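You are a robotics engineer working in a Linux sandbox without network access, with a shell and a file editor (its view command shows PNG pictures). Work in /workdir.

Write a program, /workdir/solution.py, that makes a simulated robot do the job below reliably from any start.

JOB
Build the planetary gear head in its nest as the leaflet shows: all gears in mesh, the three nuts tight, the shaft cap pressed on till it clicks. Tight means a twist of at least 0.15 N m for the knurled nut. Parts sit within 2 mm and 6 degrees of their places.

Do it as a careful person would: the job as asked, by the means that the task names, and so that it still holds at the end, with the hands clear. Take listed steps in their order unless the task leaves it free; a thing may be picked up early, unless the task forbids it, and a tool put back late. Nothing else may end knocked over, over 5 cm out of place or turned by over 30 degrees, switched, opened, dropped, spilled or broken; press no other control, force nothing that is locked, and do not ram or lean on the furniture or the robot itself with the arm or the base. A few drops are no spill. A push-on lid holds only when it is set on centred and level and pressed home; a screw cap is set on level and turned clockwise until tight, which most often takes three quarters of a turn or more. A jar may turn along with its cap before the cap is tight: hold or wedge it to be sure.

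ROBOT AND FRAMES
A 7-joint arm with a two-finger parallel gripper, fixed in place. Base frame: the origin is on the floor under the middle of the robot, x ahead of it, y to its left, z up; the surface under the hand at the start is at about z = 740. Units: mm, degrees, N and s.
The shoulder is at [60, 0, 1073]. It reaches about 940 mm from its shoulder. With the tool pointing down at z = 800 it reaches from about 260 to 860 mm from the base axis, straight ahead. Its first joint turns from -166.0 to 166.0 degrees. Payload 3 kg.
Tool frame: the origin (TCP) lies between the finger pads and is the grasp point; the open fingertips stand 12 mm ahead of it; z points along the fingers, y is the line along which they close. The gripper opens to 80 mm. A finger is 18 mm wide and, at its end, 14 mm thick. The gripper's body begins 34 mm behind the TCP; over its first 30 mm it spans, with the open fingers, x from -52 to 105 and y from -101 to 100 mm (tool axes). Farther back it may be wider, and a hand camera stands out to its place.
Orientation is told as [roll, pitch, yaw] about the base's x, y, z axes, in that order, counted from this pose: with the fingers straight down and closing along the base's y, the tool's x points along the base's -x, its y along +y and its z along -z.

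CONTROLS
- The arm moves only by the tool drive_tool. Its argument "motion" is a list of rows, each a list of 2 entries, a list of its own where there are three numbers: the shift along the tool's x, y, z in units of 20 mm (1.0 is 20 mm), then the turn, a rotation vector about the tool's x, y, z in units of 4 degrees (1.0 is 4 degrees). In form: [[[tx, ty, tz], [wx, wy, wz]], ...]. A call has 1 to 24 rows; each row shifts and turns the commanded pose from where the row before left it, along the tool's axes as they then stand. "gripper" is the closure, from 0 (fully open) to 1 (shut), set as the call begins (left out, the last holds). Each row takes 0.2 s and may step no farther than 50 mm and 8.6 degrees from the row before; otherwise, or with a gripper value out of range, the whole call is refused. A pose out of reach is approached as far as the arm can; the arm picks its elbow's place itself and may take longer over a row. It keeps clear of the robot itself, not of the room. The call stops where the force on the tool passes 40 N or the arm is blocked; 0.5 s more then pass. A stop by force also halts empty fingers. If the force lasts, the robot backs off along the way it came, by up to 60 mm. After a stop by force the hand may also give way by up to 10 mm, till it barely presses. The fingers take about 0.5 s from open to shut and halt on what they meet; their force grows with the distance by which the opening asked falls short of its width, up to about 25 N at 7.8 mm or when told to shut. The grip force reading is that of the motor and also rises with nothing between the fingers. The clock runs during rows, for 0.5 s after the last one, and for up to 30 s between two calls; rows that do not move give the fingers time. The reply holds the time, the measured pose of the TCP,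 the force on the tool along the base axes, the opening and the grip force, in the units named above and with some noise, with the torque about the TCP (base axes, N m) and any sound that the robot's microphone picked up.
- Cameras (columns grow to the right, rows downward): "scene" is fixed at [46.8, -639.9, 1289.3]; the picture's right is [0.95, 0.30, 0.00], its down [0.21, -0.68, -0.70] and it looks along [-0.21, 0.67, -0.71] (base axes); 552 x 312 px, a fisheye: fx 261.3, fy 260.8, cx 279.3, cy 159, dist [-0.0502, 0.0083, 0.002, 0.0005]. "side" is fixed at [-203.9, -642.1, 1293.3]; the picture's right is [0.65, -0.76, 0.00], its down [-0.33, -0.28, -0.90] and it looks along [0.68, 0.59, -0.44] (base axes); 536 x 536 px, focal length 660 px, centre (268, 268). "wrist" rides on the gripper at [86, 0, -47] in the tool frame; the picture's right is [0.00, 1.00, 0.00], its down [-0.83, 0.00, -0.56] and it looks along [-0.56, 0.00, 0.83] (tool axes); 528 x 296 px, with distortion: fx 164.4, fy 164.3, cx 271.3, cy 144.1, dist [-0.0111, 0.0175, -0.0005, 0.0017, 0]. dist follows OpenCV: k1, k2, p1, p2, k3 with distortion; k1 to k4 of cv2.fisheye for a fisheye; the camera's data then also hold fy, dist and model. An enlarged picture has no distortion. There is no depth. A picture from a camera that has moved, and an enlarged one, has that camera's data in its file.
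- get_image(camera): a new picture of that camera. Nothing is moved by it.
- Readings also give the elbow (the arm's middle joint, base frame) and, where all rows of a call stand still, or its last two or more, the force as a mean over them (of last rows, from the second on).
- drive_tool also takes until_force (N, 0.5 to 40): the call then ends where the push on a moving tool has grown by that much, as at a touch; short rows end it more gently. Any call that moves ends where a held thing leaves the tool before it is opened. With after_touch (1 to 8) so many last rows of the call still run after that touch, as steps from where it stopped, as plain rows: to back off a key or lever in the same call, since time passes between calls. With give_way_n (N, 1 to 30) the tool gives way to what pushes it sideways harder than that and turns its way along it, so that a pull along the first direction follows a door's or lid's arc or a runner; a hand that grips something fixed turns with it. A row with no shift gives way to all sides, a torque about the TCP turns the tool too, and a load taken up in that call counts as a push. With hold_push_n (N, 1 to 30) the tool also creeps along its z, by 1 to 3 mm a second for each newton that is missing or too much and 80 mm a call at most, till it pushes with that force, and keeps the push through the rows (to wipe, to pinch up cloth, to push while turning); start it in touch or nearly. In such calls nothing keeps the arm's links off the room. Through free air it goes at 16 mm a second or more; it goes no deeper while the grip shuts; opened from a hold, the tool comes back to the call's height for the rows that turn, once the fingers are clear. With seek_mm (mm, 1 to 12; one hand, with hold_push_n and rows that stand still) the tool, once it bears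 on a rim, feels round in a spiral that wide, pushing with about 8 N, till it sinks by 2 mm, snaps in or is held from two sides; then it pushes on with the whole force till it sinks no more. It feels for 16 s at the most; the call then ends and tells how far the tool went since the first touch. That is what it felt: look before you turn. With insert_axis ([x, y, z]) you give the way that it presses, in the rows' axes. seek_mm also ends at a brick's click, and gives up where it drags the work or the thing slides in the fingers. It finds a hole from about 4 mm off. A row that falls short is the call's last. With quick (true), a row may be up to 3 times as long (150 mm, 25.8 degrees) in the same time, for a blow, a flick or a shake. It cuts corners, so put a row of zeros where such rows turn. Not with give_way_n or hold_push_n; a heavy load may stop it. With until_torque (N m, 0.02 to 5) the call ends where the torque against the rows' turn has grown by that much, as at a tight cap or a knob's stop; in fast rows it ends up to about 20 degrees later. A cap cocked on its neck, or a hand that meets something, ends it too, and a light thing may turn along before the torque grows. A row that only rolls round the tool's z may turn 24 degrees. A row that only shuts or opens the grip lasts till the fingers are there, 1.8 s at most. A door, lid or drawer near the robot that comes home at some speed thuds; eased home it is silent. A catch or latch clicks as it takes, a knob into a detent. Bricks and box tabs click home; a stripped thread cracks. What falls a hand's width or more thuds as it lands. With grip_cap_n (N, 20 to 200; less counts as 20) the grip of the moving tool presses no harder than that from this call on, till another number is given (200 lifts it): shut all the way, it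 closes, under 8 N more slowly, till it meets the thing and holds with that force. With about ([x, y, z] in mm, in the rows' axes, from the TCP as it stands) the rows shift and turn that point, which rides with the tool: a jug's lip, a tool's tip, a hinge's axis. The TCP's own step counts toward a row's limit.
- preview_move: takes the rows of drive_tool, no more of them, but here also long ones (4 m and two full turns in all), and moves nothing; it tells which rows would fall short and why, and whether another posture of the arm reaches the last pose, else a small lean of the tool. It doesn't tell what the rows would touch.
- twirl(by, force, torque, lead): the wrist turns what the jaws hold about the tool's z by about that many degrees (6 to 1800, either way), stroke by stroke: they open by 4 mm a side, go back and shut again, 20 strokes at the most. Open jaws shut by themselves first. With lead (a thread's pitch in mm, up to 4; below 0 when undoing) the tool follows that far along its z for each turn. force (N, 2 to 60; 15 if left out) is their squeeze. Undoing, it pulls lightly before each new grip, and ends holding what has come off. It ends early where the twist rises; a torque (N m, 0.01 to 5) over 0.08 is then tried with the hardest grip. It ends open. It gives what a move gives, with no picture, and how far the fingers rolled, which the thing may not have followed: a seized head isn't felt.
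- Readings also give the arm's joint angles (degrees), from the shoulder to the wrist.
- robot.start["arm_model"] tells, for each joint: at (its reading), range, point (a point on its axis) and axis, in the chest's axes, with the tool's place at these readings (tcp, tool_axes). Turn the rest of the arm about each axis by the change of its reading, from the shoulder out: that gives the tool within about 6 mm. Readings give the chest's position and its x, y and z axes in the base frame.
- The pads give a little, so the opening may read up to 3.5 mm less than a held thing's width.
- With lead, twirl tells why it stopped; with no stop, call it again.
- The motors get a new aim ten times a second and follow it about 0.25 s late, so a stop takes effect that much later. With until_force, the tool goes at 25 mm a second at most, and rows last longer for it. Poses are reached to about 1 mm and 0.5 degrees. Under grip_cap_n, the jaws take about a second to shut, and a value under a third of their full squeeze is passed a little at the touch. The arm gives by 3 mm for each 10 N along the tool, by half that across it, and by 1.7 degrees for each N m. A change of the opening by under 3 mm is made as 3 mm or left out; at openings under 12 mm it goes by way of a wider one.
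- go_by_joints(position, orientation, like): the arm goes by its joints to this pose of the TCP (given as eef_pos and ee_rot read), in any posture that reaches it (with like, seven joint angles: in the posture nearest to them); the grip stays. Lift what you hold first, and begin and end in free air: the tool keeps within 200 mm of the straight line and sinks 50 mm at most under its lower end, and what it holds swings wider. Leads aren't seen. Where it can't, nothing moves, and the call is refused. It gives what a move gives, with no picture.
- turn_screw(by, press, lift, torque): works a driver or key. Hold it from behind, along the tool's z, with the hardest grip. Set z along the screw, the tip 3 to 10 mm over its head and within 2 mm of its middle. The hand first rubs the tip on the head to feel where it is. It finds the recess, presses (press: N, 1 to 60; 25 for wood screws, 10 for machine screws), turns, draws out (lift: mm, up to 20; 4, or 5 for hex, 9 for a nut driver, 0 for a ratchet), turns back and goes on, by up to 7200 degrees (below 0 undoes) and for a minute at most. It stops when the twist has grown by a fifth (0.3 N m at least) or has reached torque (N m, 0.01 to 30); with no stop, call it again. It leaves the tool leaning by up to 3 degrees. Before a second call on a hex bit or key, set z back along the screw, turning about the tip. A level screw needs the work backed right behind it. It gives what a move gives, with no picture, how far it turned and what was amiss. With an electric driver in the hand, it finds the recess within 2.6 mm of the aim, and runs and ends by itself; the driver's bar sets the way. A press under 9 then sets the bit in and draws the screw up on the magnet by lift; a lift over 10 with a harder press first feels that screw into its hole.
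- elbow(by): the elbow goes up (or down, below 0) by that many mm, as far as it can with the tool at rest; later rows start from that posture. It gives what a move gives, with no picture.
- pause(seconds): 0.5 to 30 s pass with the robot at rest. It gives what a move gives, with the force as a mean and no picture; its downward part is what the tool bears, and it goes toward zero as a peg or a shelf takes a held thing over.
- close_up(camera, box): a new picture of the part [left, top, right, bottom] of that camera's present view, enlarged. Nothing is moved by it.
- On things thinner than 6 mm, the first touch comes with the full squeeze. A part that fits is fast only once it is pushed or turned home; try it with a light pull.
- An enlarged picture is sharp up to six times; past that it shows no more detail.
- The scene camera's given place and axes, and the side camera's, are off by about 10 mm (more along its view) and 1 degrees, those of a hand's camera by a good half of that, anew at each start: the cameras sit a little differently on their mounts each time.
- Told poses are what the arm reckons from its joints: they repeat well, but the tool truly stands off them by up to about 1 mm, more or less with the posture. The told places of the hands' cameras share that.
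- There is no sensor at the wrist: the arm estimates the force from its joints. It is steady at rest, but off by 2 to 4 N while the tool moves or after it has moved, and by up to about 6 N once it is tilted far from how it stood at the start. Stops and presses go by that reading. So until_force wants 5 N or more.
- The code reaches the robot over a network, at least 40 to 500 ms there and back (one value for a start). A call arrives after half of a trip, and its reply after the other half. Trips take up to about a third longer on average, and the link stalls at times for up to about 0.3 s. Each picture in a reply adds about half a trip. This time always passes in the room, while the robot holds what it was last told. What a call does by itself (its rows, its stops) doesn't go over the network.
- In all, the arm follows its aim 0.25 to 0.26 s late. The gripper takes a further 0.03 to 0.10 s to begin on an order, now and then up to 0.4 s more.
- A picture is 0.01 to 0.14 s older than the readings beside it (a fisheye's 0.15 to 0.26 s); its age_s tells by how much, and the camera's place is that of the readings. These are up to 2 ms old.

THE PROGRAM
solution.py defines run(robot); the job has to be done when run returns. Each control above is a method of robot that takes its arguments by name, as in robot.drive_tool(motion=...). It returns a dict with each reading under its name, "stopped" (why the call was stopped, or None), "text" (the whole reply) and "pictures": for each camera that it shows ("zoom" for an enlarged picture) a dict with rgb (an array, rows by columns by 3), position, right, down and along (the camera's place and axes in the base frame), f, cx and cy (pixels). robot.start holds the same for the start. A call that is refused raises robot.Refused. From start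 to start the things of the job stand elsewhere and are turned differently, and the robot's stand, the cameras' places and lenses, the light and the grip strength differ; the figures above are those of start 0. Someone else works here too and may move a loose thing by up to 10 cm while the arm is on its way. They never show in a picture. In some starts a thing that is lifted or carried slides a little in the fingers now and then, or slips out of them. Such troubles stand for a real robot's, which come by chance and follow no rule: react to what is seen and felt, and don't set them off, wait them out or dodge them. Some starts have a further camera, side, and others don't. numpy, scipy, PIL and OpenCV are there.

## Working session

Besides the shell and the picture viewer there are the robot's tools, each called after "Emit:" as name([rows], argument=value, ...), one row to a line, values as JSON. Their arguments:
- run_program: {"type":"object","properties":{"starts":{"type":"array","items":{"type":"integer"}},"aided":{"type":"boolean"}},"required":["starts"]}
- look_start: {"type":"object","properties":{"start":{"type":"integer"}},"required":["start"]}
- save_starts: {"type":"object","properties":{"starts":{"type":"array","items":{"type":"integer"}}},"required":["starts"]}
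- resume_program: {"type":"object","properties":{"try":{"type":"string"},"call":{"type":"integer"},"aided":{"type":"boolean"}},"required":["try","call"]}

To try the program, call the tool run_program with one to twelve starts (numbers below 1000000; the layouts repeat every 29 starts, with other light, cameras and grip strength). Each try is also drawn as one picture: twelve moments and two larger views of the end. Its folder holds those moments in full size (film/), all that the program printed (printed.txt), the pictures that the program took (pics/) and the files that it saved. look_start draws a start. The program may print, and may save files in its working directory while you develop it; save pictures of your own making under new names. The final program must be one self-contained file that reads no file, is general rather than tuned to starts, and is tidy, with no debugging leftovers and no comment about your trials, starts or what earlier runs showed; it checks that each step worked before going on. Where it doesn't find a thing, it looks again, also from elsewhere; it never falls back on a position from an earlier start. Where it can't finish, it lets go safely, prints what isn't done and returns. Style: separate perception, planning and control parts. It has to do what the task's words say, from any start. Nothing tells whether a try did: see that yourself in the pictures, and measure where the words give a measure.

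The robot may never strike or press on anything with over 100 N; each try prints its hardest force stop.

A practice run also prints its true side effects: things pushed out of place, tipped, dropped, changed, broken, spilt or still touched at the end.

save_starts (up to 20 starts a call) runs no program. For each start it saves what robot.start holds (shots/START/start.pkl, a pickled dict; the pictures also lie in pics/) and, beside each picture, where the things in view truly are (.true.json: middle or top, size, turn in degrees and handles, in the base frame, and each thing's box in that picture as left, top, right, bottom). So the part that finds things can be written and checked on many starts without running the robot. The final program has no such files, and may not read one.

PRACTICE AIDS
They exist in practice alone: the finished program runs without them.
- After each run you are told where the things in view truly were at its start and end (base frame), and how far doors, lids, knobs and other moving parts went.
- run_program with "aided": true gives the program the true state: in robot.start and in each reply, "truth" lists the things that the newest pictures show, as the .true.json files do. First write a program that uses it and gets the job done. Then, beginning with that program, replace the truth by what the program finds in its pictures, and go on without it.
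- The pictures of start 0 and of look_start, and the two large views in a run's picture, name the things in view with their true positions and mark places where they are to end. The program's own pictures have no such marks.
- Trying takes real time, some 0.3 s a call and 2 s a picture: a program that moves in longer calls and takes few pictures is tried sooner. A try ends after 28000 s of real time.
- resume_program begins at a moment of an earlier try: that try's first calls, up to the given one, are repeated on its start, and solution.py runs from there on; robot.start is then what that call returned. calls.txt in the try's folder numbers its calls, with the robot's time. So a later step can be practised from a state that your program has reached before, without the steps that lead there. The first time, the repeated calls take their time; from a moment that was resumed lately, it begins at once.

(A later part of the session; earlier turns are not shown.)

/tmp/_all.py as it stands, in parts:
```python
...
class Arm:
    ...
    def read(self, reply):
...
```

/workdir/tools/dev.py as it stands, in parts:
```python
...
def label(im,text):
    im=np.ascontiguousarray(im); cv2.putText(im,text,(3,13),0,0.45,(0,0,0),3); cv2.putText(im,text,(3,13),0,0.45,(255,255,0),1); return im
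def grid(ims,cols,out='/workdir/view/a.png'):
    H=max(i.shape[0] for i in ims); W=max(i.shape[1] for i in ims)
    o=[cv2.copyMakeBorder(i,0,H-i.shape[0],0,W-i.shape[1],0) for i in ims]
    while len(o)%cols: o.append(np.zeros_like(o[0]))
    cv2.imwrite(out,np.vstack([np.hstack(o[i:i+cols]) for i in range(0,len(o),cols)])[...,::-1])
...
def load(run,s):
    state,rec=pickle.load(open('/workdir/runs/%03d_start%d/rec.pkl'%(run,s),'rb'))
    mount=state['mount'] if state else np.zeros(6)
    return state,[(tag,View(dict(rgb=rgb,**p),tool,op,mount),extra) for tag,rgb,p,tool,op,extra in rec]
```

```bash
cd /workdir; cat src/40_plan.py src/50_arm.py exp/d1.py exp/harness.py tools/dev.py tools/build.py tools/truths.py
```

```text
# ======================================================================================
# Planning: reach, clearance and ways
# ======================================================================================

SHOULDER = np.array([60.0, 0.0, 1073.0])
WRIST_BEHIND, WRIST_ASIDE = 207.0, 88.0
WRIST_NEAREST, WRIST_EASY, WRIST_FARTHEST = 228.0, 706.0, 716.0
HEADING_MIDDLE, HEADING_SPAN = 45.0, 150.0
TRAVEL_MARGIN, TRAVEL_HEADROOM = 16.0, 12.0
TRAVEL_STEP, UPRIGHT_STEP = 30.0, 18.0


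def azimuth_of(point):
    return bearing_of(point - SHOULDER)


def wrist_of(tool):
    axis = tool[:3, 2]
    behind = tool[:3, 3] - WRIST_BEHIND * axis
    outward = direction(azimuth_of(behind))
    return behind - WRIST_ASIDE * unit(outward - (outward @ axis) * axis)


def stretch_of(tool):
    """How far the arm must stretch from the shoulder to the wrist for this pose."""
    return float(np.linalg.norm(wrist_of(tool) - SHOULDER))


def split_pose(tool):
    """A tool pose as its heading, counted from the arm's azimuth, and the tilt laid over that."""
    across = np.cross(-UP, tool[:3, 2])
    tilt = unit(across) * np.degrees(np.arctan2(np.linalg.norm(across), -tool[2, 2]))
    heading = heading_of(pose(axes=rotation(-tilt) @ tool[:3, :3]))
    return HEADING_MIDDLE + wrap(heading - azimuth_of(tool[:3, 3]) - HEADING_MIDDLE), tilt


def lean_of(tool):
    return 180 - tilt_of(tool)


def wrist_turn(tool):
    """How far the last joint stands from the middle of its range."""
    return abs(split_pose(tool)[0] - HEADING_MIDDLE)


def reachable(tool, farthest=WRIST_FARTHEST):
    return WRIST_NEAREST <= stretch_of(tool) <= farthest and wrist_turn(tool) <= HEADING_SPAN - lean_of(tool) / 3


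def leaned_into_reach(tool):
    """The pose, leaned towards or away from the robot by as little as its reach needs."""
    across = direction(azimuth_of(tool[:3, 3]) + 90) * (1 if stretch_of(tool) < WRIST_NEAREST else -1)
    for lean in range(46):
        leaned = pose(tool[:3, 3], rotation(lean * across) @ tool[:3, :3])
        if WRIST_NEAREST <= stretch_of(leaned) <= WRIST_FARTHEST:
            return leaned
    return tool


def box_points(box, step):
    """Points on the edges and the front face of a box."""
    ticks = [np.linspace(low, high, int(np.ceil((high - low) / step)) + 1) for low, high in box]
    grid = np.stack(np.meshgrid(*ticks), -1).reshape(-1, 3)
    sides = (grid == np.array(box)[:, 0]) | (grid == np.array(box)[:, 1])
    return grid[(sides.sum(1) >= 2) | (grid[:, 2] == box[2][1])]


def finger_points(opening):
    return np.concatenate([box_points(box, 4) for box in hand_boxes(opening)[:6]])


BODY_POINTS = np.concatenate(
    [box_points(box, 6) for box in hand_boxes(0)[6:7] + hand_boxes(0)[9:]]
    + [box_points(box, 14) for box in hand_boxes(0)[7:9] + [((-55, 55), (-55, 55), (-290, -130))]])


def hand_points(opening):
    """Points on the hand and the wrist, in the tool frame."""
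    return np.concatenate([finger_points(opening), BODY_POINTS])


def swept_points(tool, points):
    """The hand's points at that pose, with points along the underside of the forearm."""
    wrist = wrist_of(tool)
    along = wrist + np.arange(0, 241, 40)[:, None] * unit(SHOULDER - wrist)
    sides = 65 * np.array([-UP, direction(azimuth_of(wrist) + 90), direction(azimuth_of(wrist) - 90)])
    return np.concatenate([transform(tool, points), (along[:, None] + sides).reshape(-1, 3)])


def line(start, end, step, turn=8.0):
    """Poses at even steps on the straight way to `end`."""
    swing = rotation_vector(start[:3, :3].T @ end[:3, :3])
    shift = end[:3, 3] - start[:3, 3]
    count = int(np.ceil(max(1, np.linalg.norm(shift) / step, np.linalg.norm(swing) / turn)))
    return [pose(start[:3, 3] + shift * share, start[:3, :3] @ rotation(swing * share))
            for share in np.arange(1, count + 1) / count]


def arc(start, end, height, dip):
    """Poses on a level way round the robot, drawn in towards it by `dip` in the middle."""
    ends = []
    for tool in (start, end):
        heading, tilt = split_pose(tool)
        ends.append(np.array([azimuth_of(tool[:3, 3]), level_distance(tool[:3, 3], SHOULDER), heading, *tilt]))
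    change = ends[1] - ends[0]
    length = np.hypot(np.radians(change[0]) * max(ends[0][1], ends[1][1]), abs(change[1]) + 2 * dip)
    turn = np.hypot(change[0] + change[2], np.linalg.norm(change[3:]))
    poses = []
    for share in np.linspace(0, 1, 1 + int(np.ceil(max(1, length / TRAVEL_STEP, turn / 7.5)))):
        azimuth, radius, heading, *tilt = ends[0] + share * change
        place = SHOULDER + max(radius - dip * np.sin(np.pi * share), min(radius, 340)) * direction(azimuth)
        level = tool_pose([*place[:2], height], azimuth + heading)
        poses.append(leaned_into_reach(pose(level[:3, 3], rotation(tilt) @ level[:3, :3])))
    return poses


def plan_way(start, end, points, bench):
    """Poses that take the hand's points up, across all obstacles and down to `end`."""
    obstacles = bench.obstacles()
    ways = []
    for dip in (0, 90, 180):
        height = max(start[2, 3], end[2, 3])
        for _ in range(6):
            across = arc(start, end, height, dip)
            clouds = [swept_points(tool, points) for tool in across]
            lacking = TRAVEL_HEADROOM - min(min(obstacles.headroom(cloud, TRAVEL_MARGIN),
                                                cloud[:, 2].min() - bench.loose_top) for cloud in clouds)
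            if lacking <= 0:
                ways.append((height + dip / 3, across))
                break
            height += lacking + 0.5
        if ways and ways[0][0] < max(start[2, 3], end[2, 3], bench.table + 200) + 1:
            break
    if not ways:
        raise Trouble("there is no free way for the arm")
    across = min(ways, key=lambda way: way[0])[1]
    rise = [leaned_into_reach(tool) for tool in line(start, across[0], UPRIGHT_STEP)]
    sink = [leaned_into_reach(tool) for tool in line(across[-1], end, UPRIGHT_STEP)[:-1]] + [end]
    poses = [start]
    for tool in rise + rise[-1:] + across[1:] + across[-1:] + sink:
        poses += line(poses[-1], tool, TRAVEL_STEP * 1.3, 8.4)
    return poses[1:]


def camera_over(point, heading, lean):
    """The tool pose that has the camera at that point."""
    tool = tool_pose([0, 0, 0], heading, lean)
    return shifted(tool, point - transform(tool, CAMERA_ON_TOOL))


def in_free_air(tool, opening, bench, obstacles):
    cloud = swept_points(tool, hand_points(opening))
    return cloud[:, 2].min() > bench.loose_top + 4 and obstacles.gap(cloud) > 12


def bench_cells(bench):
    """Points all over the part of the table that can be reached."""
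    cells = plan_grid(bench.nest, np.arange(-200, 440, 40.0), np.arange(-600, 601, 40.0)).reshape(-1, 3)
    distances = np.linalg.norm((cells - SHOULDER)[:, :2], axis=1)
    free = [all(block.gap(cell[None]) > 0 for block in bench.blocks) for cell in cells]
    return cells[(distances > 200) & (distances < 920) & free]


def covered(cells, tool, bench):
    """Which cells the camera has in good view from that pose."""
    eye = transform(tool, CAMERA_ON_TOOL)
    rays = unit(cells - eye)
    across, down, along = (rays @ tool[:3, :3] @ CAMERA_AXES).T
    good = (rays[:, 2] < -0.76) & (np.abs(across) < 1.25 * along) & (down > -0.68 * along) & (down < 0.24 * along)
    for block in bench.blocks:
        good &= ~block.hides(cells, eye, 0.0)
    return good


def next_look(cells, height, start, opening, bench):
    """The pose, with the camera so high over the table, that shows the most of these cells."""
    options = []
    for cell in cells[::max(1, len(cells) // 40)]:
        azimuth = azimuth_of(cell)
        place = cell + direction(azimuth) * (np.clip(level_distance(cell, SHOULDER), 330, 760) - level_distance(cell, SHOULDER))
        for heading in azimuth + np.arange(-90, 181, 45):
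            tool = camera_over(place + height * UP, heading, -20.0)
            if reachable(tool, WRIST_EASY):
                effort = (abs(split_pose(tool)[0] - split_pose(start)[0]) / 2000
                          + level_distance(tool[:3, 3], start[:3, 3]) / 3000)
                options.append((covered(cells, tool, bench).sum() * (1 - effort), tool))
    obstacles = bench.obstacles()
    for gain, tool in sorted(options, key=lambda option: -option[0]):
        if gain > 0 and in_free_air(tool, opening, bench, obstacles):
            return tool
    return None


# ======================================================================================
# Control: the arm and its hand
# ======================================================================================

ROW_SHIFT, ROW_TURN, ROWS_PER_CALL = 20.0, 4.0, 24
FULL_OPENING = 80.0
WIDTH_GIVE = 3.5
GIVE_PER_NEWTON = 0.3


class Arm:
    """Drives the hand. `tool` is its measured pose, `goal` the pose that it was last told."""

    def __init__(self, robot):
        self.robot = robot
        self.read(robot.start)
        self.goal = self.tool

    def read(self, reply):
        axes = Rotation.from_euler("xyz", reply["ee_rot"], degrees=True).as_matrix() @ TOOL_DOWN
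        self.tool = pose(reply["eef_pos"], axes)
        self.opening = reply["grip_width"]
        self.force = np.array(reply.get("mean force", reply["force"]))
        self.joints = np.array(reply["joint angles"])
        self.stopped = reply["stopped"]
        self.text = reply["text"]

    def drive(self, poses, **options):
        """Goes through the poses, a row for each. Tells whether it got to the end."""
        for first in range(0, len(poses), ROWS_PER_CALL):
            rows = []
            for target in poses[first:first + ROWS_PER_CALL]:
                step = inverse(self.goal) @ target
                rows.append([(step[:3, 3] / ROW_SHIFT).tolist(), (rotation_vector(step[:3, :3]) / ROW_TURN).tolist()])
                self.goal = target
            self.read(self.robot.drive_tool(motion=rows, **options))
            miss = inverse(self.goal) @ self.tool
            astray = np.linalg.norm(miss[:3, 3]) > 12 or tilt_of(miss) > 3 or abs(yaw_of(miss)) > 3
            if self.stopped or astray:
                self.goal = self.tool
                return False
        return True

    def follow(self, poses, **options):
        """Goes through free air and comes to rest. Tells whether it got there."""
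        end = poses[-1]
        for _ in range(2):
            if not self.drive(poses + [end], **options):
                return False
            miss = inverse(end) @ self.tool
            if np.linalg.norm(miss[:3, 3]) < 2.0 and np.linalg.norm(rotation_vector(miss[:3, :3])) < 0.7:
                break
            self.goal = self.tool
            poses = line(self.goal, end, 5.0)
        return True

    def move(self, target, step=15.0, **options):
        return self.follow(line(self.goal, target, step), **options)

    def press(self, force, seconds):
        """Pushes along the fingers; the hand has to be in touch already."""
        start = self.goal
        self.read(self.robot.drive_tool(motion=[[[0, 0, 0], [0, 0, 0]]] * int(seconds * 5), hold_push_n=force))
        depth = (self.tool[:3, 3] - start[:3, 3]) @ start[:3, 2] + GIVE_PER_NEWTON * max(self.force[2], 0)
        self.goal = self.tool if self.stopped else shifted(start, depth * start[:3, 2])

    def settle(self, target, tip=(0, 0, 0), tolerance=0.3):
        """Brings a point of the tool onto its place. The joints stick, so that tiny corrections do
        nothing: the hand goes a little away and comes back, until it has landed well."""
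        for attempt in range(7):
            error = transform(self.tool, tip) - transform(target, tip)
            if np.hypot(*error[:2]) < tolerance + 0.03 * attempt and abs(error[2]) < 0.6:
                return
            if attempt:
                self.goal = shifted(self.goal, 0.5 * (self.tool[:3, 3] - self.goal[:3, 3]))
            away = shifted(target, [2.5, 2.5, 3.0])
            self.drive(line(self.goal, away, 10) + [away] + line(away, target, 1.7) + [target])

    def feel(self, target, force=6.0, step=1.5):
        """Goes slowly towards the target. Tells whether it met something on the way."""
        end = target[:3, 3]
        way = unit(end - self.goal[:3, 3])
        if self.drive(line(self.goal, target, step), until_force=force):
            return False
        self.goal = shifted(target, way * ((self.tool[:3, 3] - end) @ way))
        return True

    def open_to(self, opening):
        self.drive([self.goal], gripper=float(np.clip(1 - opening / FULL_OPENING, 0, 1)))

    def shut(self):
        self.drive([self.goal], gripper=1.0)
class D:
    def __init__(s,robot):
        s.robot=Spy(robot); s.arm=Arm(s.robot); s.camera=Camera(s.robot,s.arm); s.bench=Bench(wanted=[OUTPUT_FLANGE]); s.rec=[]
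    def keep(s,tag,v,*extra): s.rec.append((tag,v.rgb,dict(position=v.told[:3,3],right=v.told[:3,0],down=v.told[:3,1],along=v.told[:3,2],f=v.focal[0],fy=v.focal[1],cx=v.centre[0]+.5,cy=v.centre[1]+.5,dist=v.lens),v.tool,v.opening,extra)); return v
    def travel(s,T):
        t=time.process_time(); way=plan_way(s.arm.goal,T,hand_points(s.arm.opening),s.bench); t=time.process_time()-t
        if not s.arm.follow(way): raise Trouble('travel stopped')
        log('travel',len(way),'cpu %.2f'%t,'J',s.arm.joints,'miss',(inverse(T)@s.arm.tool)[:3,3])
    def go(s):
        a,b,c=s.arm,s.bench,s.camera
        az=azimuth_of(a.tool[:3,3]); P=[*(SHOULDER+400*direction(az))[:2],1080]
        a.read(s.robot.go_by_joints(position=P,orientation=[0,0,az],like=[az,-30,0,145,0,65,0])); a.goal=a.tool; log(a.joints)
        for az in (az,0,55,-55,110,-110):
            s.travel(tool_pose([*(SHOULDER+400*direction(az))[:2],1080],az))
            v=s.keep('over',c.whole()); spot=spot_nest(v,b.table)
            if spot is None: continue
            nest=fit_nest(s.keep('nest',c.framing(Thing(NEST,upright(spot)).hull(15))),spot)
            if nest is not None: break
        log('nest',describe(nest)); b.nest=upright([*nest[:2,3],b.table],yaw_of(nest)); s.mat=mat_colour(v,b.nest); log('mat',s.mat)
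        b.fixed=[Thing(NEST,b.nest)]; b.blocks=[wall_block(b.nest)]
        az=azimuth_of(b.nest[:3,3]); top=b.base[:3,3]
        views=[]
        for h in (-90,0,90,180):
            s.travel(tool_pose(top+direction(az+h)*35+UP*100,az+h)); views.append(s.keep('cal',c.framing(Thing(NEST,b.nest).hull(0))))
        t=time.process_time(); c.mount,b.nest=calibrate(views,b.nest,c.mount); b.fixed=[Thing(NEST,b.nest)]
        log('cal',c.mount,describe(b.nest),['%.2f'%agreement(NEST,b.nest,[v]) for v in views],'cpu %.1f'%(time.process_time()-t))
        for v in views: log('   ',describe(inverse(b.nest)@refine(NEST,b.nest,[v],[1,1,1,0,0,1])))
        s.travel(tool_pose(transform(b.nest,[170,0,370]),yaw_of(b.nest),-15)); v=s.keep('leaflet',c.whole())
        foot,half=find_leaflet(v,s.mat,b.nest); log('leaflet',describe(inverse(b.nest)@foot),half); b.blocks.append(leaflet_block(foot,half))
        s.state=dict(mount=c.mount,bench=(b.table,b.nest,foot,half),mat=s.mat)
        cells=bench_cells(b); n0=len(cells)
        for k in range(9):
            t=time.process_time(); T=next_look(cells,320,a.goal,80,b); t=time.process_time()-t
            if T is None or len(cells)<8: break
            cells=cells[~covered(cells,T,b)]; log('left',len(cells),'of',n0,'cpu %.1f'%t)
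            s.travel(T); v=s.keep('station',c.whole()); t=time.process_time(); ps=new_patches(v,s.mat,b,45); log('patches',len(ps),'cpu %.2f'%(time.process_time()-t))
            for p in ps:
                m=p.mean(0); s.keep('patch',c.framing(m+(p-m)*1.15+unit(p-m)*8),p)
def run(robot):
    d=D(robot); d.state=None
    try: d.go()
    except Exception: log(traceback.format_exc())
    pickle.dump((d.state,d.rec),open('rec.pkl','wb'))
import pickle, base64, zlib, time, traceback, json
np.set_printoptions(precision=2,suppress=True,linewidth=200)
STATE=None; CALL0=0
_out=None
def log(*a):
    global _out
    if _out is None: _out=open('out.txt','w')
    print(*a,file=_out); _out.flush()
def describe(f): return '[%.2f %.2f %.2f] yaw %.1f tilt %.1f'%(*f[:3,3],yaw_of(f),tilt_of(f))
class Spy:
    def __init__(s,robot): s._r=robot; s.n=CALL0; s.start=robot.start; s.Refused=robot.Refused
    def __getattr__(s,name):
        fn=getattr(s._r,name)
        def call(**kw):
            r=fn(**kw); s.n+=1; s.last=r
            if 'eef_pos' in r:
                k={a:b for a,b in kw.items() if a!='motion'}
                extra=[l for l in r['text'].split('\n') if l.split(':')[0] not in ('t','eef_pos','ee_rot','force','mean force','wrist_torque','grip_width','grip_force','joint angles','elbow','chest position','chest axes','stops so far') and not l.startswith('joints allow')]
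                extra=[l.replace('the force on the tool changed by as much as was asked; the call ended there','TOUCH')[:230] for l in extra]
                log(('   #' if k or extra else '    .')+('%d %s n%d %s t%.0f %s %s F%s w%.1f g%.0f J7=%.0f '%(s.n,name[:5],len(kw.get('motion',[])),' '.join('%s=%.3g'%(a[:5],b) if np.isscalar(b) else a for a,b in k.items()),r['t'],r['eef_pos'],r['ee_rot'],[round(x) for x in r.get('mean force',r['force'])],r['grip_width'],r['grip_force'],r['joint angles'][6])).replace(',','')+' | '.join(extra))
            return r
        return call
def overlay(view,items,sc=1.0,blockers=()):
    im=cv2.resize(view.rgb,None,fx=sc,fy=sc,interpolation=cv2.INTER_CUBIC)
    for shape,frame in items:
        p,t=outline(shape,frame,view,blockers)
        for q in (view.project(transform(frame,p)) if len(p) else []):
            q=((q+0.5)*sc-0.5).round().astype(int)
            if 0<=q[0]<im.shape[1]-1 and 0<=q[1]<im.shape[0]-1: im[q[1]:q[1]+1,q[0]:q[0]+2]=(255,0,0)
    return im
_shots=[0]
def shot(name,view,items=(),blockers=()):
    im=overlay(view,items,1.0,blockers); _shots[0]+=1; text='%d %s'%(_shots[0],name)
    cv2.putText(im,text,(3,13),0,0.45,(0,0,0),3); cv2.putText(im,text,(3,13),0,0.45,(255,255,0),1)
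    cv2.imwrite('s%03d.jpg'%_shots[0],im[...,::-1],[1,93]); log('  shot',text)
import glob, json, pickle, os, sys, time
src=''.join(open(f).read() for f in sorted(glob.glob('/workdir/src/*.py')))
open('/tmp/_all.py','w').write(src)
exec(compile(src,'/tmp/_all.py','exec'))
np.set_printoptions(precision=2,suppress=True,linewidth=170)
def old_view(e,mount=np.zeros(6)):
    return View(e[1],pose(e[2],e[3]),e[5] if len(e)>5 else 80,mount)
def overlay(view,items,sc=1.0,blockers=(),crop=None):
    im=cv2.resize(view.rgb,None,fx=sc,fy=sc,interpolation=cv2.INTER_CUBIC)
    for shape,frame in items:
        p,t=outline(shape,frame,view,blockers)
        for q in view.project(transform(frame,p)):
            q=((q+0.5)*sc-0.5).round().astype(int)
            if 0<=q[0]<im.shape[1]-1 and 0<=q[1]<im.shape[0]-1: im[q[1]:q[1]+(2 if sc>1.4 else 1),q[0]:q[0]+(2 if sc>1.4 else 1)]=(255,0,0)
    return im
def label(im,text):
    im=np.ascontiguousarray(im); cv2.putText(im,text,(3,13),0,0.45,(0,0,0),3); cv2.putText(im,text,(3,13),0,0.45,(255,255,0),1); return im
def grid(ims,cols,out='/workdir/view/a.png'):
    H=max(i.shape[0] for i in ims); W=max(i.shape[1] for i in ims)
    o=[cv2.copyMakeBorder(i,0,H-i.shape[0],0,W-i.shape[1],0) for i in ims]
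    while len(o)%cols: o.append(np.zeros_like(o[0]))
    cv2.imwrite(out,np.vstack([np.hstack(o[i:i+cols]) for i in range(0,len(o),cols)])[...,::-1])
def describe(f): return '[%.2f %.2f %.2f] yaw %.1f tilt %.1f'%(*f[:3,3],yaw_of(f),tilt_of(f))
def load(run,s):
    state,rec=pickle.load(open('/workdir/runs/%03d_start%d/rec.pkl'%(run,s),'rb'))
    mount=state['mount'] if state else np.zeros(6)
    return state,[(tag,View(dict(rgb=rgb,**p),tool,op,mount),extra) for tag,rgb,p,tool,op,extra in rec]
import sys, glob, base64, pickle, zlib
src=''.join(open(f).read() for f in sorted(glob.glob('/workdir/src/*.py')))
args=sys.argv[1:]
if args:
    src+='\n\n'+open('/workdir/exp/harness.py').read()
    for a in args:
        if a.endswith('.pkl'): src+='\nSTATE=%r\n'%base64.b64encode(zlib.compress(open(a,'rb').read()))
        elif a.endswith('.py'): src+='\n\n'+open(a).read()
        else: src+='\n'+a+'\n'
open('/workdir/solution.py','w').write(src); compile(src,'solution.py','exec'); print('built',len(src.splitlines()),'lines')
import json, glob, numpy as np, collections
def things(s):
    out={}
    for f in glob.glob(f'/workdir/shots/{s}/pics/*.true.json'):
        for t in json.load(open(f))['things']:
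            out[(t['name'],tuple(t['centre']))]=t
    return list(out.values())
if __name__=='__main__':
    st=collections.defaultdict(list)
    for s in range(32):
        T=things(s)
        c=collections.Counter(t['name'] for t in T)
        r=[np.hypot(*t['centre'][:2]) for t in T]; a=[np.degrees(np.arctan2(t['centre'][1],t['centre'][0])) for t in T]
        print(s,len(T),'r %.0f-%.0f'%(min(r),max(r)),'az %.0f..%.0f'%(min(a),max(a)),'z',min(t['foot_top_z'][0] for t in T),[(t['name'],t['tilt'],t['foot_top_z']) for t in T if t['tilt']>2])
        for t in T: st[t['name']].append((tuple(t['size']),t['tilt'],tuple(t['foot_top_z']), tuple(k for k in t if k not in('name','centre','size','yaw','tilt','foot_top_z','box'))))
    for k,v in st.items(): print(k,collections.Counter(v))
```

```bash
cd /workdir; cat exp/e1.py; grep -h "travel" runs/025_start17/out.txt | head -20; grep -h "^cal\|^leaflet" runs/025_start*/out.txt
```

```text
TABLE=740.
P0=dict(of=(OUTPUT_FLANGE,607.4,150,-175.5),b1=(BEARING,347.6,145.5,0),b2=(BEARING,609,494,0),oc=(OUTPUT_CARRIER,468.3,-23,-42.4),sc=(STAGE_CARRIER,379.6,-75.2,-21.9),
  tall=(TALL_RING,486.2,225,85.3),short=(SHORT_RING,577,-68.3,7.8),s1=(STEEL_PLANET,383.6,331.7,0),s2=(STEEL_PLANET,554,569,0),s3=(STEEL_PLANET,660,409,0),
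  n1=(NYLON_PLANET,302,-256.9,0),n2=(NYLON_PLANET,491,-404,0),n3=(NYLON_PLANET,601,57,0),pin=(PINION,450.7,-201.7,0),iff=(INPUT_FLANGE,598.9,-286.7,-147.6),
  nut1=(NUT,286,-182.8,0),nut2=(NUT,413,-220,0),nut3=(NUT,357,17.5,0),cap=(CAP,502.5,-227.7,0))
def phase(v,f,r,z,n):
    a=np.arange(720)/2; P=transform(f,r*direction(a)+z*UP); g=v.sample(v.tone,v.project(P)[None])[0][:,[0,2]].sum(1); ok=v.shows(P)
    g=g-ndimage.uniform_filter1d(g,int(720/n),mode='wrap'); c=(g*np.exp(1j*np.radians(a*n)))[ok].mean()
    return np.degrees(np.angle(c))/n
class X:
    def __init__(s,robot):
        s.robot=Spy(robot); s.arm=Arm(s.robot); s.cam=Camera(s.robot,s.arm); s.cam.mount=np.array([2.66,-2.17,-2.56,-0.27,0.01,0.12]); s.cam.model.set_mount(s.cam.mount)
        s.nest=upright([461.11,99.1,740],-0.1); s.base=raised(s.nest,NEST_TOP); s.st={}
        if STATE: s.st=pickle.loads(zlib.decompress(base64.b64decode(STATE))); s.arm.goal=s.st['goal']; s.h=s.st['h']
        else: s.h=0
    def save(s,name):
        s.st.update(goal=s.arm.goal,h=s.h); pickle.dump(s.st,open('st_%s.pkl'%name,'wb')); log('== saved',name,'call',s.robot.n)
    def travel(s,T,z=930,step=30):
        a=s.arm; g=a.goal; h1=heading_of(T); az=bearing_of(T[:3,3]-[60,0,0]); h1=az+wrap(h1-az-45)+45
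        az0=bearing_of(g[:3,3]-[60,0,0]); h0=az0+wrap(heading_of(g)-az0-45)+45
        up=raised(g,max(0,z-g[2,3])); over=raised(T,max(0,z-T[2,3])); path=line(g,up,20)
        n=int(np.ceil(max(1,np.linalg.norm(over[:3,3]-up[:3,3])/step,abs(h1-h0)/8)))
        path+=[tool_pose(up[:3,3]+(over[:3,3]-up[:3,3])*k/n,h0+(h1-h0)*k/n) for k in range(1,n+1)]
        path+=line(path[-1],T,20)+[T]
        if not a.follow(path): raise Trouble('travel stopped')
    def locate(s,key,heading):
        sh,x,y,yaw=P0[key]; f=upright([x,y,TABLE],yaw)
        back=10 if sh.radius<20 else 28
        s.travel(tool_pose(f[:3,3]+direction(heading)*(86-back)+UP*(sh.height+75 if sh.height<60 else 140),heading))
        v=s.cam.framing(hull_points(sh,f,8))
        sc,f=search(sh,[f],v,shift_grid(12,0.7),0.5)[0]
        f=refine(sh,f,[v],[2,2,0.3,0,0,2 if sh.period==120 else 0])
        if sh.period==24: f=f@upright([0,0,0],phase(v,f,10,11.8,15))
        log('located',key,describe(f),'score %.2f agree %.2f'%(sc,agreement(sh,f,[v]))); shot('loc '+key,v,[(sh,f)])
        return Thing(sh,f)
    def inhand(s,t,name,free=[2,2,2,3,3,3],blockers=()):
        f=s.arm.tool@s.grasp; v=s.cam.framing(hull_points(t.shape,f,3)); free=np.array(free,float)
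        if t.shape.period!=120: free[5]=0
        if free[2]>0.1: f=search(t.shape,[f],v,shift_grid(8,0.4,s.arm.tool[:3,2],(0,0,0)),0.3)[0][1]
        f=refine(t.shape,f,[v],free,axes=s.arm.tool[:3,:3],blockers=blockers); g=inverse(s.arm.tool)@f
        ph=phase(v,f,10,11.8,15) if t.shape.period==24 else 0
        log('inhand',name,g[:3,3],'turn',rotation_vector(g[:3,:3]@s.grasp0[:3,:3].T),'planned',s.grasp0[:3,3],'agree %.2f phase %.1f'%(agreement(t.shape,f,[v],blockers),ph)); shot(name,v,[(t.shape,f)],blockers)
        return g
    def pick(s,t,heading,tips,width,offset=(0,0,0),gap=10):
        a=s.arm; T=tool_pose(transform(t.frame,offset)+UP*(tips+12),heading)
        a.open_to(width+gap); s.travel(raised(T,t.shape.height-tips+4),z=T[2,3]+t.shape.height-tips+30); a.settle(raised(T,t.shape.height-tips+4),tolerance=0.5)
        if a.feel(T,8,4): raise Trouble('touched')
        a.settle(T) if gap>6 else None
        s.grasp=s.grasp0=inverse(a.tool)@t.frame
        a.shut(); s.grasp=s.inhand(t,'shut',[2,2,0.01,0.01,0.01,3])
        a.move(raised(a.goal,15),5)
    def insert(s,t,F,entry,release,width,gap=8,force=8,tries=3):
        a=s.arm
        s.travel(raised(F,entry+8)@inverse(s.grasp)); g=s.inhand(t,'hover',[.3,1,.5,1,1,3])
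        s.grasp=g; T=F@inverse(g); a.settle(raised(T,entry+2),g[:3,3])
        for k in range(tries):
            hit=a.feel(raised(T,release),force+2*k); now=inverse(F)@a.tool@g; log('insert hit',hit,describe(now))
            if not hit or now[2,3]<max(release,0)+1: break
            T=shifted(T,(a.tool[:3,3]-T[:3,3])*[1,1,0]); a.move(raised(T,now[2,3]+0.5))
        s.inhand(t,'inserted'); return hit,now[2,3]
    def check(s,sh,F,name,heading=None):
        heading=heading_of(s.arm.tool) if heading is None else heading
        s.travel(tool_pose(F[:3,3]+direction(heading)*10+UP*max(sh.height+40,s.base[2,3]+100-F[2,3]),heading),z=0)
        v=s.cam.framing(hull_points(sh,F,8)); f=search(sh,[F],v,shift_grid(8,0.4,UP,(0,0,0)),0.3)[0][1]; f=refine(sh,f,[v],[0.3,0.3,4,1,1,3 if sh.period==120 else 0])
        log('check',name,describe(inverse(s.base)@f),'agree %.2f'%agreement(sh,f,[v])); shot('check '+name,v,[(sh,f)]); return f
    def push(s,point,heading,opening,force=10,start=14):
        a=s.arm; T=tool_pose(point+UP*12,heading); a.move(raised(a.goal,max(0,T[2,3]+start-a.goal[2,3]))); a.open_to(opening); a.move(raised(T,start))
        hit=a.feel(raised(T,-5),force); log('push',hit,'tips at %.1f'%(a.tool[2,3]-12-s.base[2,3])); a.move(raised(a.goal,20))
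    def obstacles(s,key):
        done=s.st.setdefault('done',[]); done.append(key)
        T=[Thing(sh,upright([x,y,TABLE],yaw)) for k,(sh,x,y,yaw) in P0.items() if k not in done]+[Thing(NEST,s.nest),Thing(OUTPUT_FLANGE,s.base),Thing(INPUT_FLANGE,raised(s.base,58)),Thing(HOLDER,upright([580.7,243.5,740]))]
        return columns_of(T)
    def best(s,key,t,headings,tips,opening):
        col=s.obstacles(key); pts=np.concatenate(hand_points(opening)); R=[]
        for h in headings:
            T=tool_pose(t.position+UP*(tips+12),h); R.append((min(gap_to_columns(transform(T,pts),col),12)-wrist_turn(T)/50-99*(wrist_turn(T)>150),h))
        log('best',max(R)); return max(R)[1]
    def flange(s):
        t=s.locate('of',0); s.obstacles('of')
        t.frame=t.frame@upright([0,0,0],240); h=yaw_of(t.frame)
        s.pick(t,h,50,6,(44.5,0,0),gap=20)
        F=s.base@upright([0,0,0],0)
        s.insert(t,F,8,-3,6); s.arm.open_to(24); s.arm.move(raised(s.arm.goal,40)); s.check(t.shape,F,'flange'); s.save('flange')
    def bearing(s,key,z,h=0):
        t=s.locate(key,0 if key=='b1' else 200); s.pick(t,s.best(key,t,range(0,360,15),2.5,42),2.5,32); F=s.base@upright([0,0,z],h+heading_of(s.arm.tool)*-1)
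        hit,dz=s.insert(t,F,7 if key=='b1' else 24,4,32,tries=1); s.arm.open_to(40); s.arm.move(raised(s.arm.goal,30)); s.press(F[:3,3]+[1 if key=='b1' else 0,0,15],h,15,[15,28]); s.check(t.shape,F,'bearing'); s.save(key)
    def carrier(s,key,z,tips,entry,release,yaw=None):
        t=s.locate(key,0); h=s.best(key,t,range(0,360,15),tips,65); s.pick(t,h,tips,55); F=s.base@upright([0,0,z],yaw_of(t.frame)-h)
        hit,z=s.insert(t,F,entry,release,55); s.arm.open_to(63); s.arm.move(raised(s.arm.goal,30)); s.st['c']=s.check(t.shape,F,key); s.save(key)
    def ring(s,key,z,tips,width=76,gap=4,entry=None):
        t=s.locate(key,0); h=s.best(key,t,yaw_of(t.frame)+np.arange(6)*60,tips,width+gap); k=round((h-yaw_of(t.frame))/120+0.01); t.frame=t.frame@upright([0,0,0],120*k)
        s.pick(t,h,tips,width,gap=gap); F=s.base@upright([0,0,z],0)
        hit,z=s.insert(t,F,entry or 72.5-z,-3,76); s.arm.open_to(width+gap); s.arm.move(raised(s.arm.goal,30)); s.check(t.shape,F,key); s.save(key)
    def planet(s,key,k,carrier,plate):
        sh,x,y,_=P0[key]; far=np.hypot(x-60,y)>650
        t=s.locate(key,bearing_of([x-60,y])+(180 if far else 0))
        C=s.st['c']=s.check(carrier,s.st['c'],'pins',0); C=upright([*s.base[:2,3],C[2,3]],yaw_of(C))
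        h=s.best(key,t,yaw_of(t.frame)+90+np.arange(30)*12,4,35); s.pick(t,h,4,24)
        th=yaw_of(C)+120*k; P=s.base[:3,3]+PIN_CIRCLE*direction(th)+UP*plate
        ph=th+(yaw_of(s.nest)-th)*42/15; rel=yaw_of(t.frame)-h
        opts=[(abs(wrap(ph+24*n-rel-th,180))+wrist_turn(tool_pose(P,ph+24*n-rel))/30,ph+24*n) for n in range(15)]
        F=upright(P,min(opts)[1]); log('planet heading off radial',wrap(min(opts)[1]-rel-th,180))
        hit,z=s.insert(t,F,12,7,24,tries=2); s.arm.open_to(32); s.arm.move(raised(s.arm.goal,30)); s.check(t.shape,F,key); s.save(key)
    def pinion(s):
        t=s.locate('pin',0); h=s.best('pin',t,range(0,360,15),27,24); s.pick(t,h,27,12); F=s.base@upright([0,0,44.6],yaw_of(t.frame)-h)
        hit,z=s.insert(t,F,12,-3,12); s.arm.open_to(22); s.arm.move(raised(s.arm.goal,40)); s.check(t.shape,F,'pinion'); s.save('pinion')
    def press(s,point,heading,opening,force,rows=10):
        a=s.arm; T=tool_pose(point+UP*12,heading); a.move(raised(a.goal,max(0,T[2,3]+12-a.goal[2,3]))); a.open_to(opening); s.travel(raised(T,10),z=0)
        hit=a.feel(raised(T,-8),6,1.0); log('touch',hit,'tips at %.1f'%(a.tool[2,3]-12-s.base[2,3]))
        for f in force:
            a.press(f,2.5); log('press',f,'tips at %.1f'%(a.tool[2,3]-12-s.base[2,3]),a.force)
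        a.move(raised(a.goal,30))
    def nut(s,key,k):
        t=s.locate(key,-90); h=s.best(key,t,range(0,360,15),9,30); s.pick(t,h,9,20)
        F=upright(transform(s.base,STUD_CIRCLE*direction(120*k)+UP*66),yaw_of(t.frame)-h+90)
        hit,z=s.insert(t,F,7,0,20,tries=1); s.save(key+'on')
    def cap(s):
        t=s.locate('cap',0); h=s.best('cap',t,range(0,360,15),3,28); s.pick(t,h,3,17)
        F=s.base@upright([0,0,80],yaw_of(t.frame)-h)
        hit,z=s.insert(t,F,13,0,17,tries=1); s.save('capon')
def run(robot):
    x=X(robot)
    try: STEPS(x)
    except Exception: log(traceback.format_exc())
travel 5 cpu 0.00 J [-45.5 -26.4   3.6 144.2   2.3  62.   -1.9] miss [-0.18  0.42  0.8 ]
travel 14 cpu 0.00 J [-20.7 -27.9  18.8 143.8  10.2  63.2  -8.5] miss [-0.4  0.1 -1.4]
travel 27 cpu 0.01 J [-45.   -0.4  46.9 154.1   0.5  25.8  84.8] miss [ 0.71  1.55 -0.4 ]
travel 17 cpu 0.01 J [-48.2   7.3  53.1 147.6 -12.2  28.6   8.7] miss [-1.39  0.87 -0.6 ]
travel 16 cpu 0.01 J [-53.2  -0.6  64.7 154.2   1.5  25.9 -86.4] miss [ 0.58 -0.18  0.5 ]
travel 17 cpu 0.01 J [ -40.4   -7.9   50.2  160.6   14.2   25.  -189.6] miss [ 0.34 -0.07  0.8 ]
travel 42 cpu 0.01 J [-113.9  -41.2   96.1   91.6   36.    99.   -20.1] miss [ 0.51 -0.88 -0.48]
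travel 13 cpu 0.00 J [-107.3  -42.8   96.7  114.2   36.7   85.6  -28.7] miss [ 0.93 -0.6   0.26]
    s.travel(T); v=s.keep('station',c.whole()); t=time.process_time(); ps=new_patches(v,s.mat,b,45); log('patches',len(ps),'cpu %.2f'%(time.process_time()-t))
  File "solution.py", line 1155, in travel
    if not s.arm.follow(way): raise Trouble('travel stopped')
<run_path>.Trouble: travel stopped
cal [ 3.08  3.42  9.66  0.77 -0.02 -0.58] [460.67 -0.63 740.00] yaw -0.1 tilt 0.0 ['0.96', '0.97', '0.92', '0.96'] cpu 0.6
leaflet [275.94 42.00 0.00] yaw -0.4 tilt 0.0 220.0
cal [ 4.25  3.89 -0.85  0.21 -5.22  6.56] [457.97 50.61 740.00] yaw -8.2 tilt 0.0 ['0.98', '0.96', '0.97', '0.95'] cpu 0.5
leaflet [213.06 -16.00 0.00] yaw -0.3 tilt 0.0 220.0
cal [ 0.24  2.13 -2.77  0.44  1.73 -1.06] [289.46 431.19 740.00] yaw 46.9 tilt 0.0 ['0.98', '0.97', '0.96', '0.97'] cpu 0.6
leaflet [273.92 -19.91 0.00] yaw -5.6 tilt 0.0 218.0
cal [ 3.22  4.46 -0.83 -0.14 -0.91  0.81] [396.54 466.46 740.00] yaw 44.0 tilt 0.0 ['0.87', '0.80', '0.83', '0.90'] cpu 0.5
cal [  2.15   1.88 -12.54   0.28   0.     0.52] [460.67 50.18 740.00] yaw -0.2 tilt 0.0 ['0.96', '0.96', '0.93', '0.94'] cpu 0.6
leaflet [266.56 -32.71 0.00] yaw -7.6 tilt 0.0 219.0
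cal [ 0.27  1.66 -5.01  0.76 -0.12  0.31] [459.53 -0.18 740.00] yaw -0.4 tilt 0.0 ['0.95', '0.96', '0.97', '0.94'] cpu 0.5
leaflet [252.73 -113.93 0.00] yaw -2.1 tilt 0.0 220.0
cal [ 6.48 -3.73 -5.9  -0.15 -0.    0.15] [560.04 0.44 740.00] yaw 0.3 tilt 0.0 ['0.94', '0.94', '0.93', '0.97'] cpu 0.6
leaflet [203.08 113.57 0.00] yaw -5.0 tilt 0.0 220.0
cal [ 5.4   2.39 -1.27  0.52 -0.59  0.16] [560.54 -0.29 740.00] yaw -0.1 tilt 0.0 ['0.94', '0.95', '0.94', '0.93'] cpu 0.6
leaflet [265.48 33.97 0.00] yaw -2.5 tilt 0.0 220.0
cal [-2.98  5.23  4.41 -0.41 -1.25  0.41] [396.09 395.98 740.00] yaw 43.9 tilt 0.0 ['0.83', '0.76', '0.79', '0.83'] cpu 0.6
leaflet [281.20 -8.96 0.00] yaw 5.6 tilt 0.0 219.0
cal [-3.83  0.84 12.72  0.54  0.33  0.46] [510.40 0.03 740.00] yaw -0.3 tilt 0.0 ['0.97', '0.97', '0.96', '0.98'] cpu 0.6
leaflet [246.29 102.78 0.00] yaw -8.8 tilt 0.0 220.0
cal [-5.83 -0.46 -0.3  -0.25 -0.02  1.53] [325.28 395.86 740.00] yaw 43.1 tilt 0.0 ['0.96', '0.93', '0.95', '0.96'] cpu 0.5
leaflet [175.80 86.98 0.00] yaw 1.3 tilt 0.0 221.0
cal [-3.6   1.04  0.61 -0.34  1.43 -1.85] [360.67 430.79 740.00] yaw 47.1 tilt 0.0 ['0.92', '0.95', '0.94', '0.94'] cpu 0.5
leaflet [266.55 -2.00 0.00] yaw 3.0 tilt 0.0 218.0
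```

```bash
cd /workdir; cat > tools/p1.py <<'E'
exec(open('/workdir/tools/dev.py').read())
for s in (2,4,7,8,9,12,13,14,17,21,27):
    st,rec=load(25,s); print(s,[ (t) [0] for t,_,_ in rec].count('p'),sum(t=='station' for t,_,_ in rec))
st,rec=load(25,int(sys.argv[1]))
ims=[label(cv2.resize(v.rgb,None,fx=.45,fy=.45,interpolation=cv2.INTER_AREA),'%d %s'%(i,t)) for i,(t,v,e) in enumerate(rec) if t in('patch','station')]
print(rec[-1][1].rgb.shape); grid(ims[:48],6)
E
python3 tools/p1.py 4
```

```text
2 59 9
4 66 8
7 51 6
8 65 8
9 62 8
12 61 9
13 59 9
14 60 9
17 12 1
21 62 9
27 73 9
(296, 528, 3)
```

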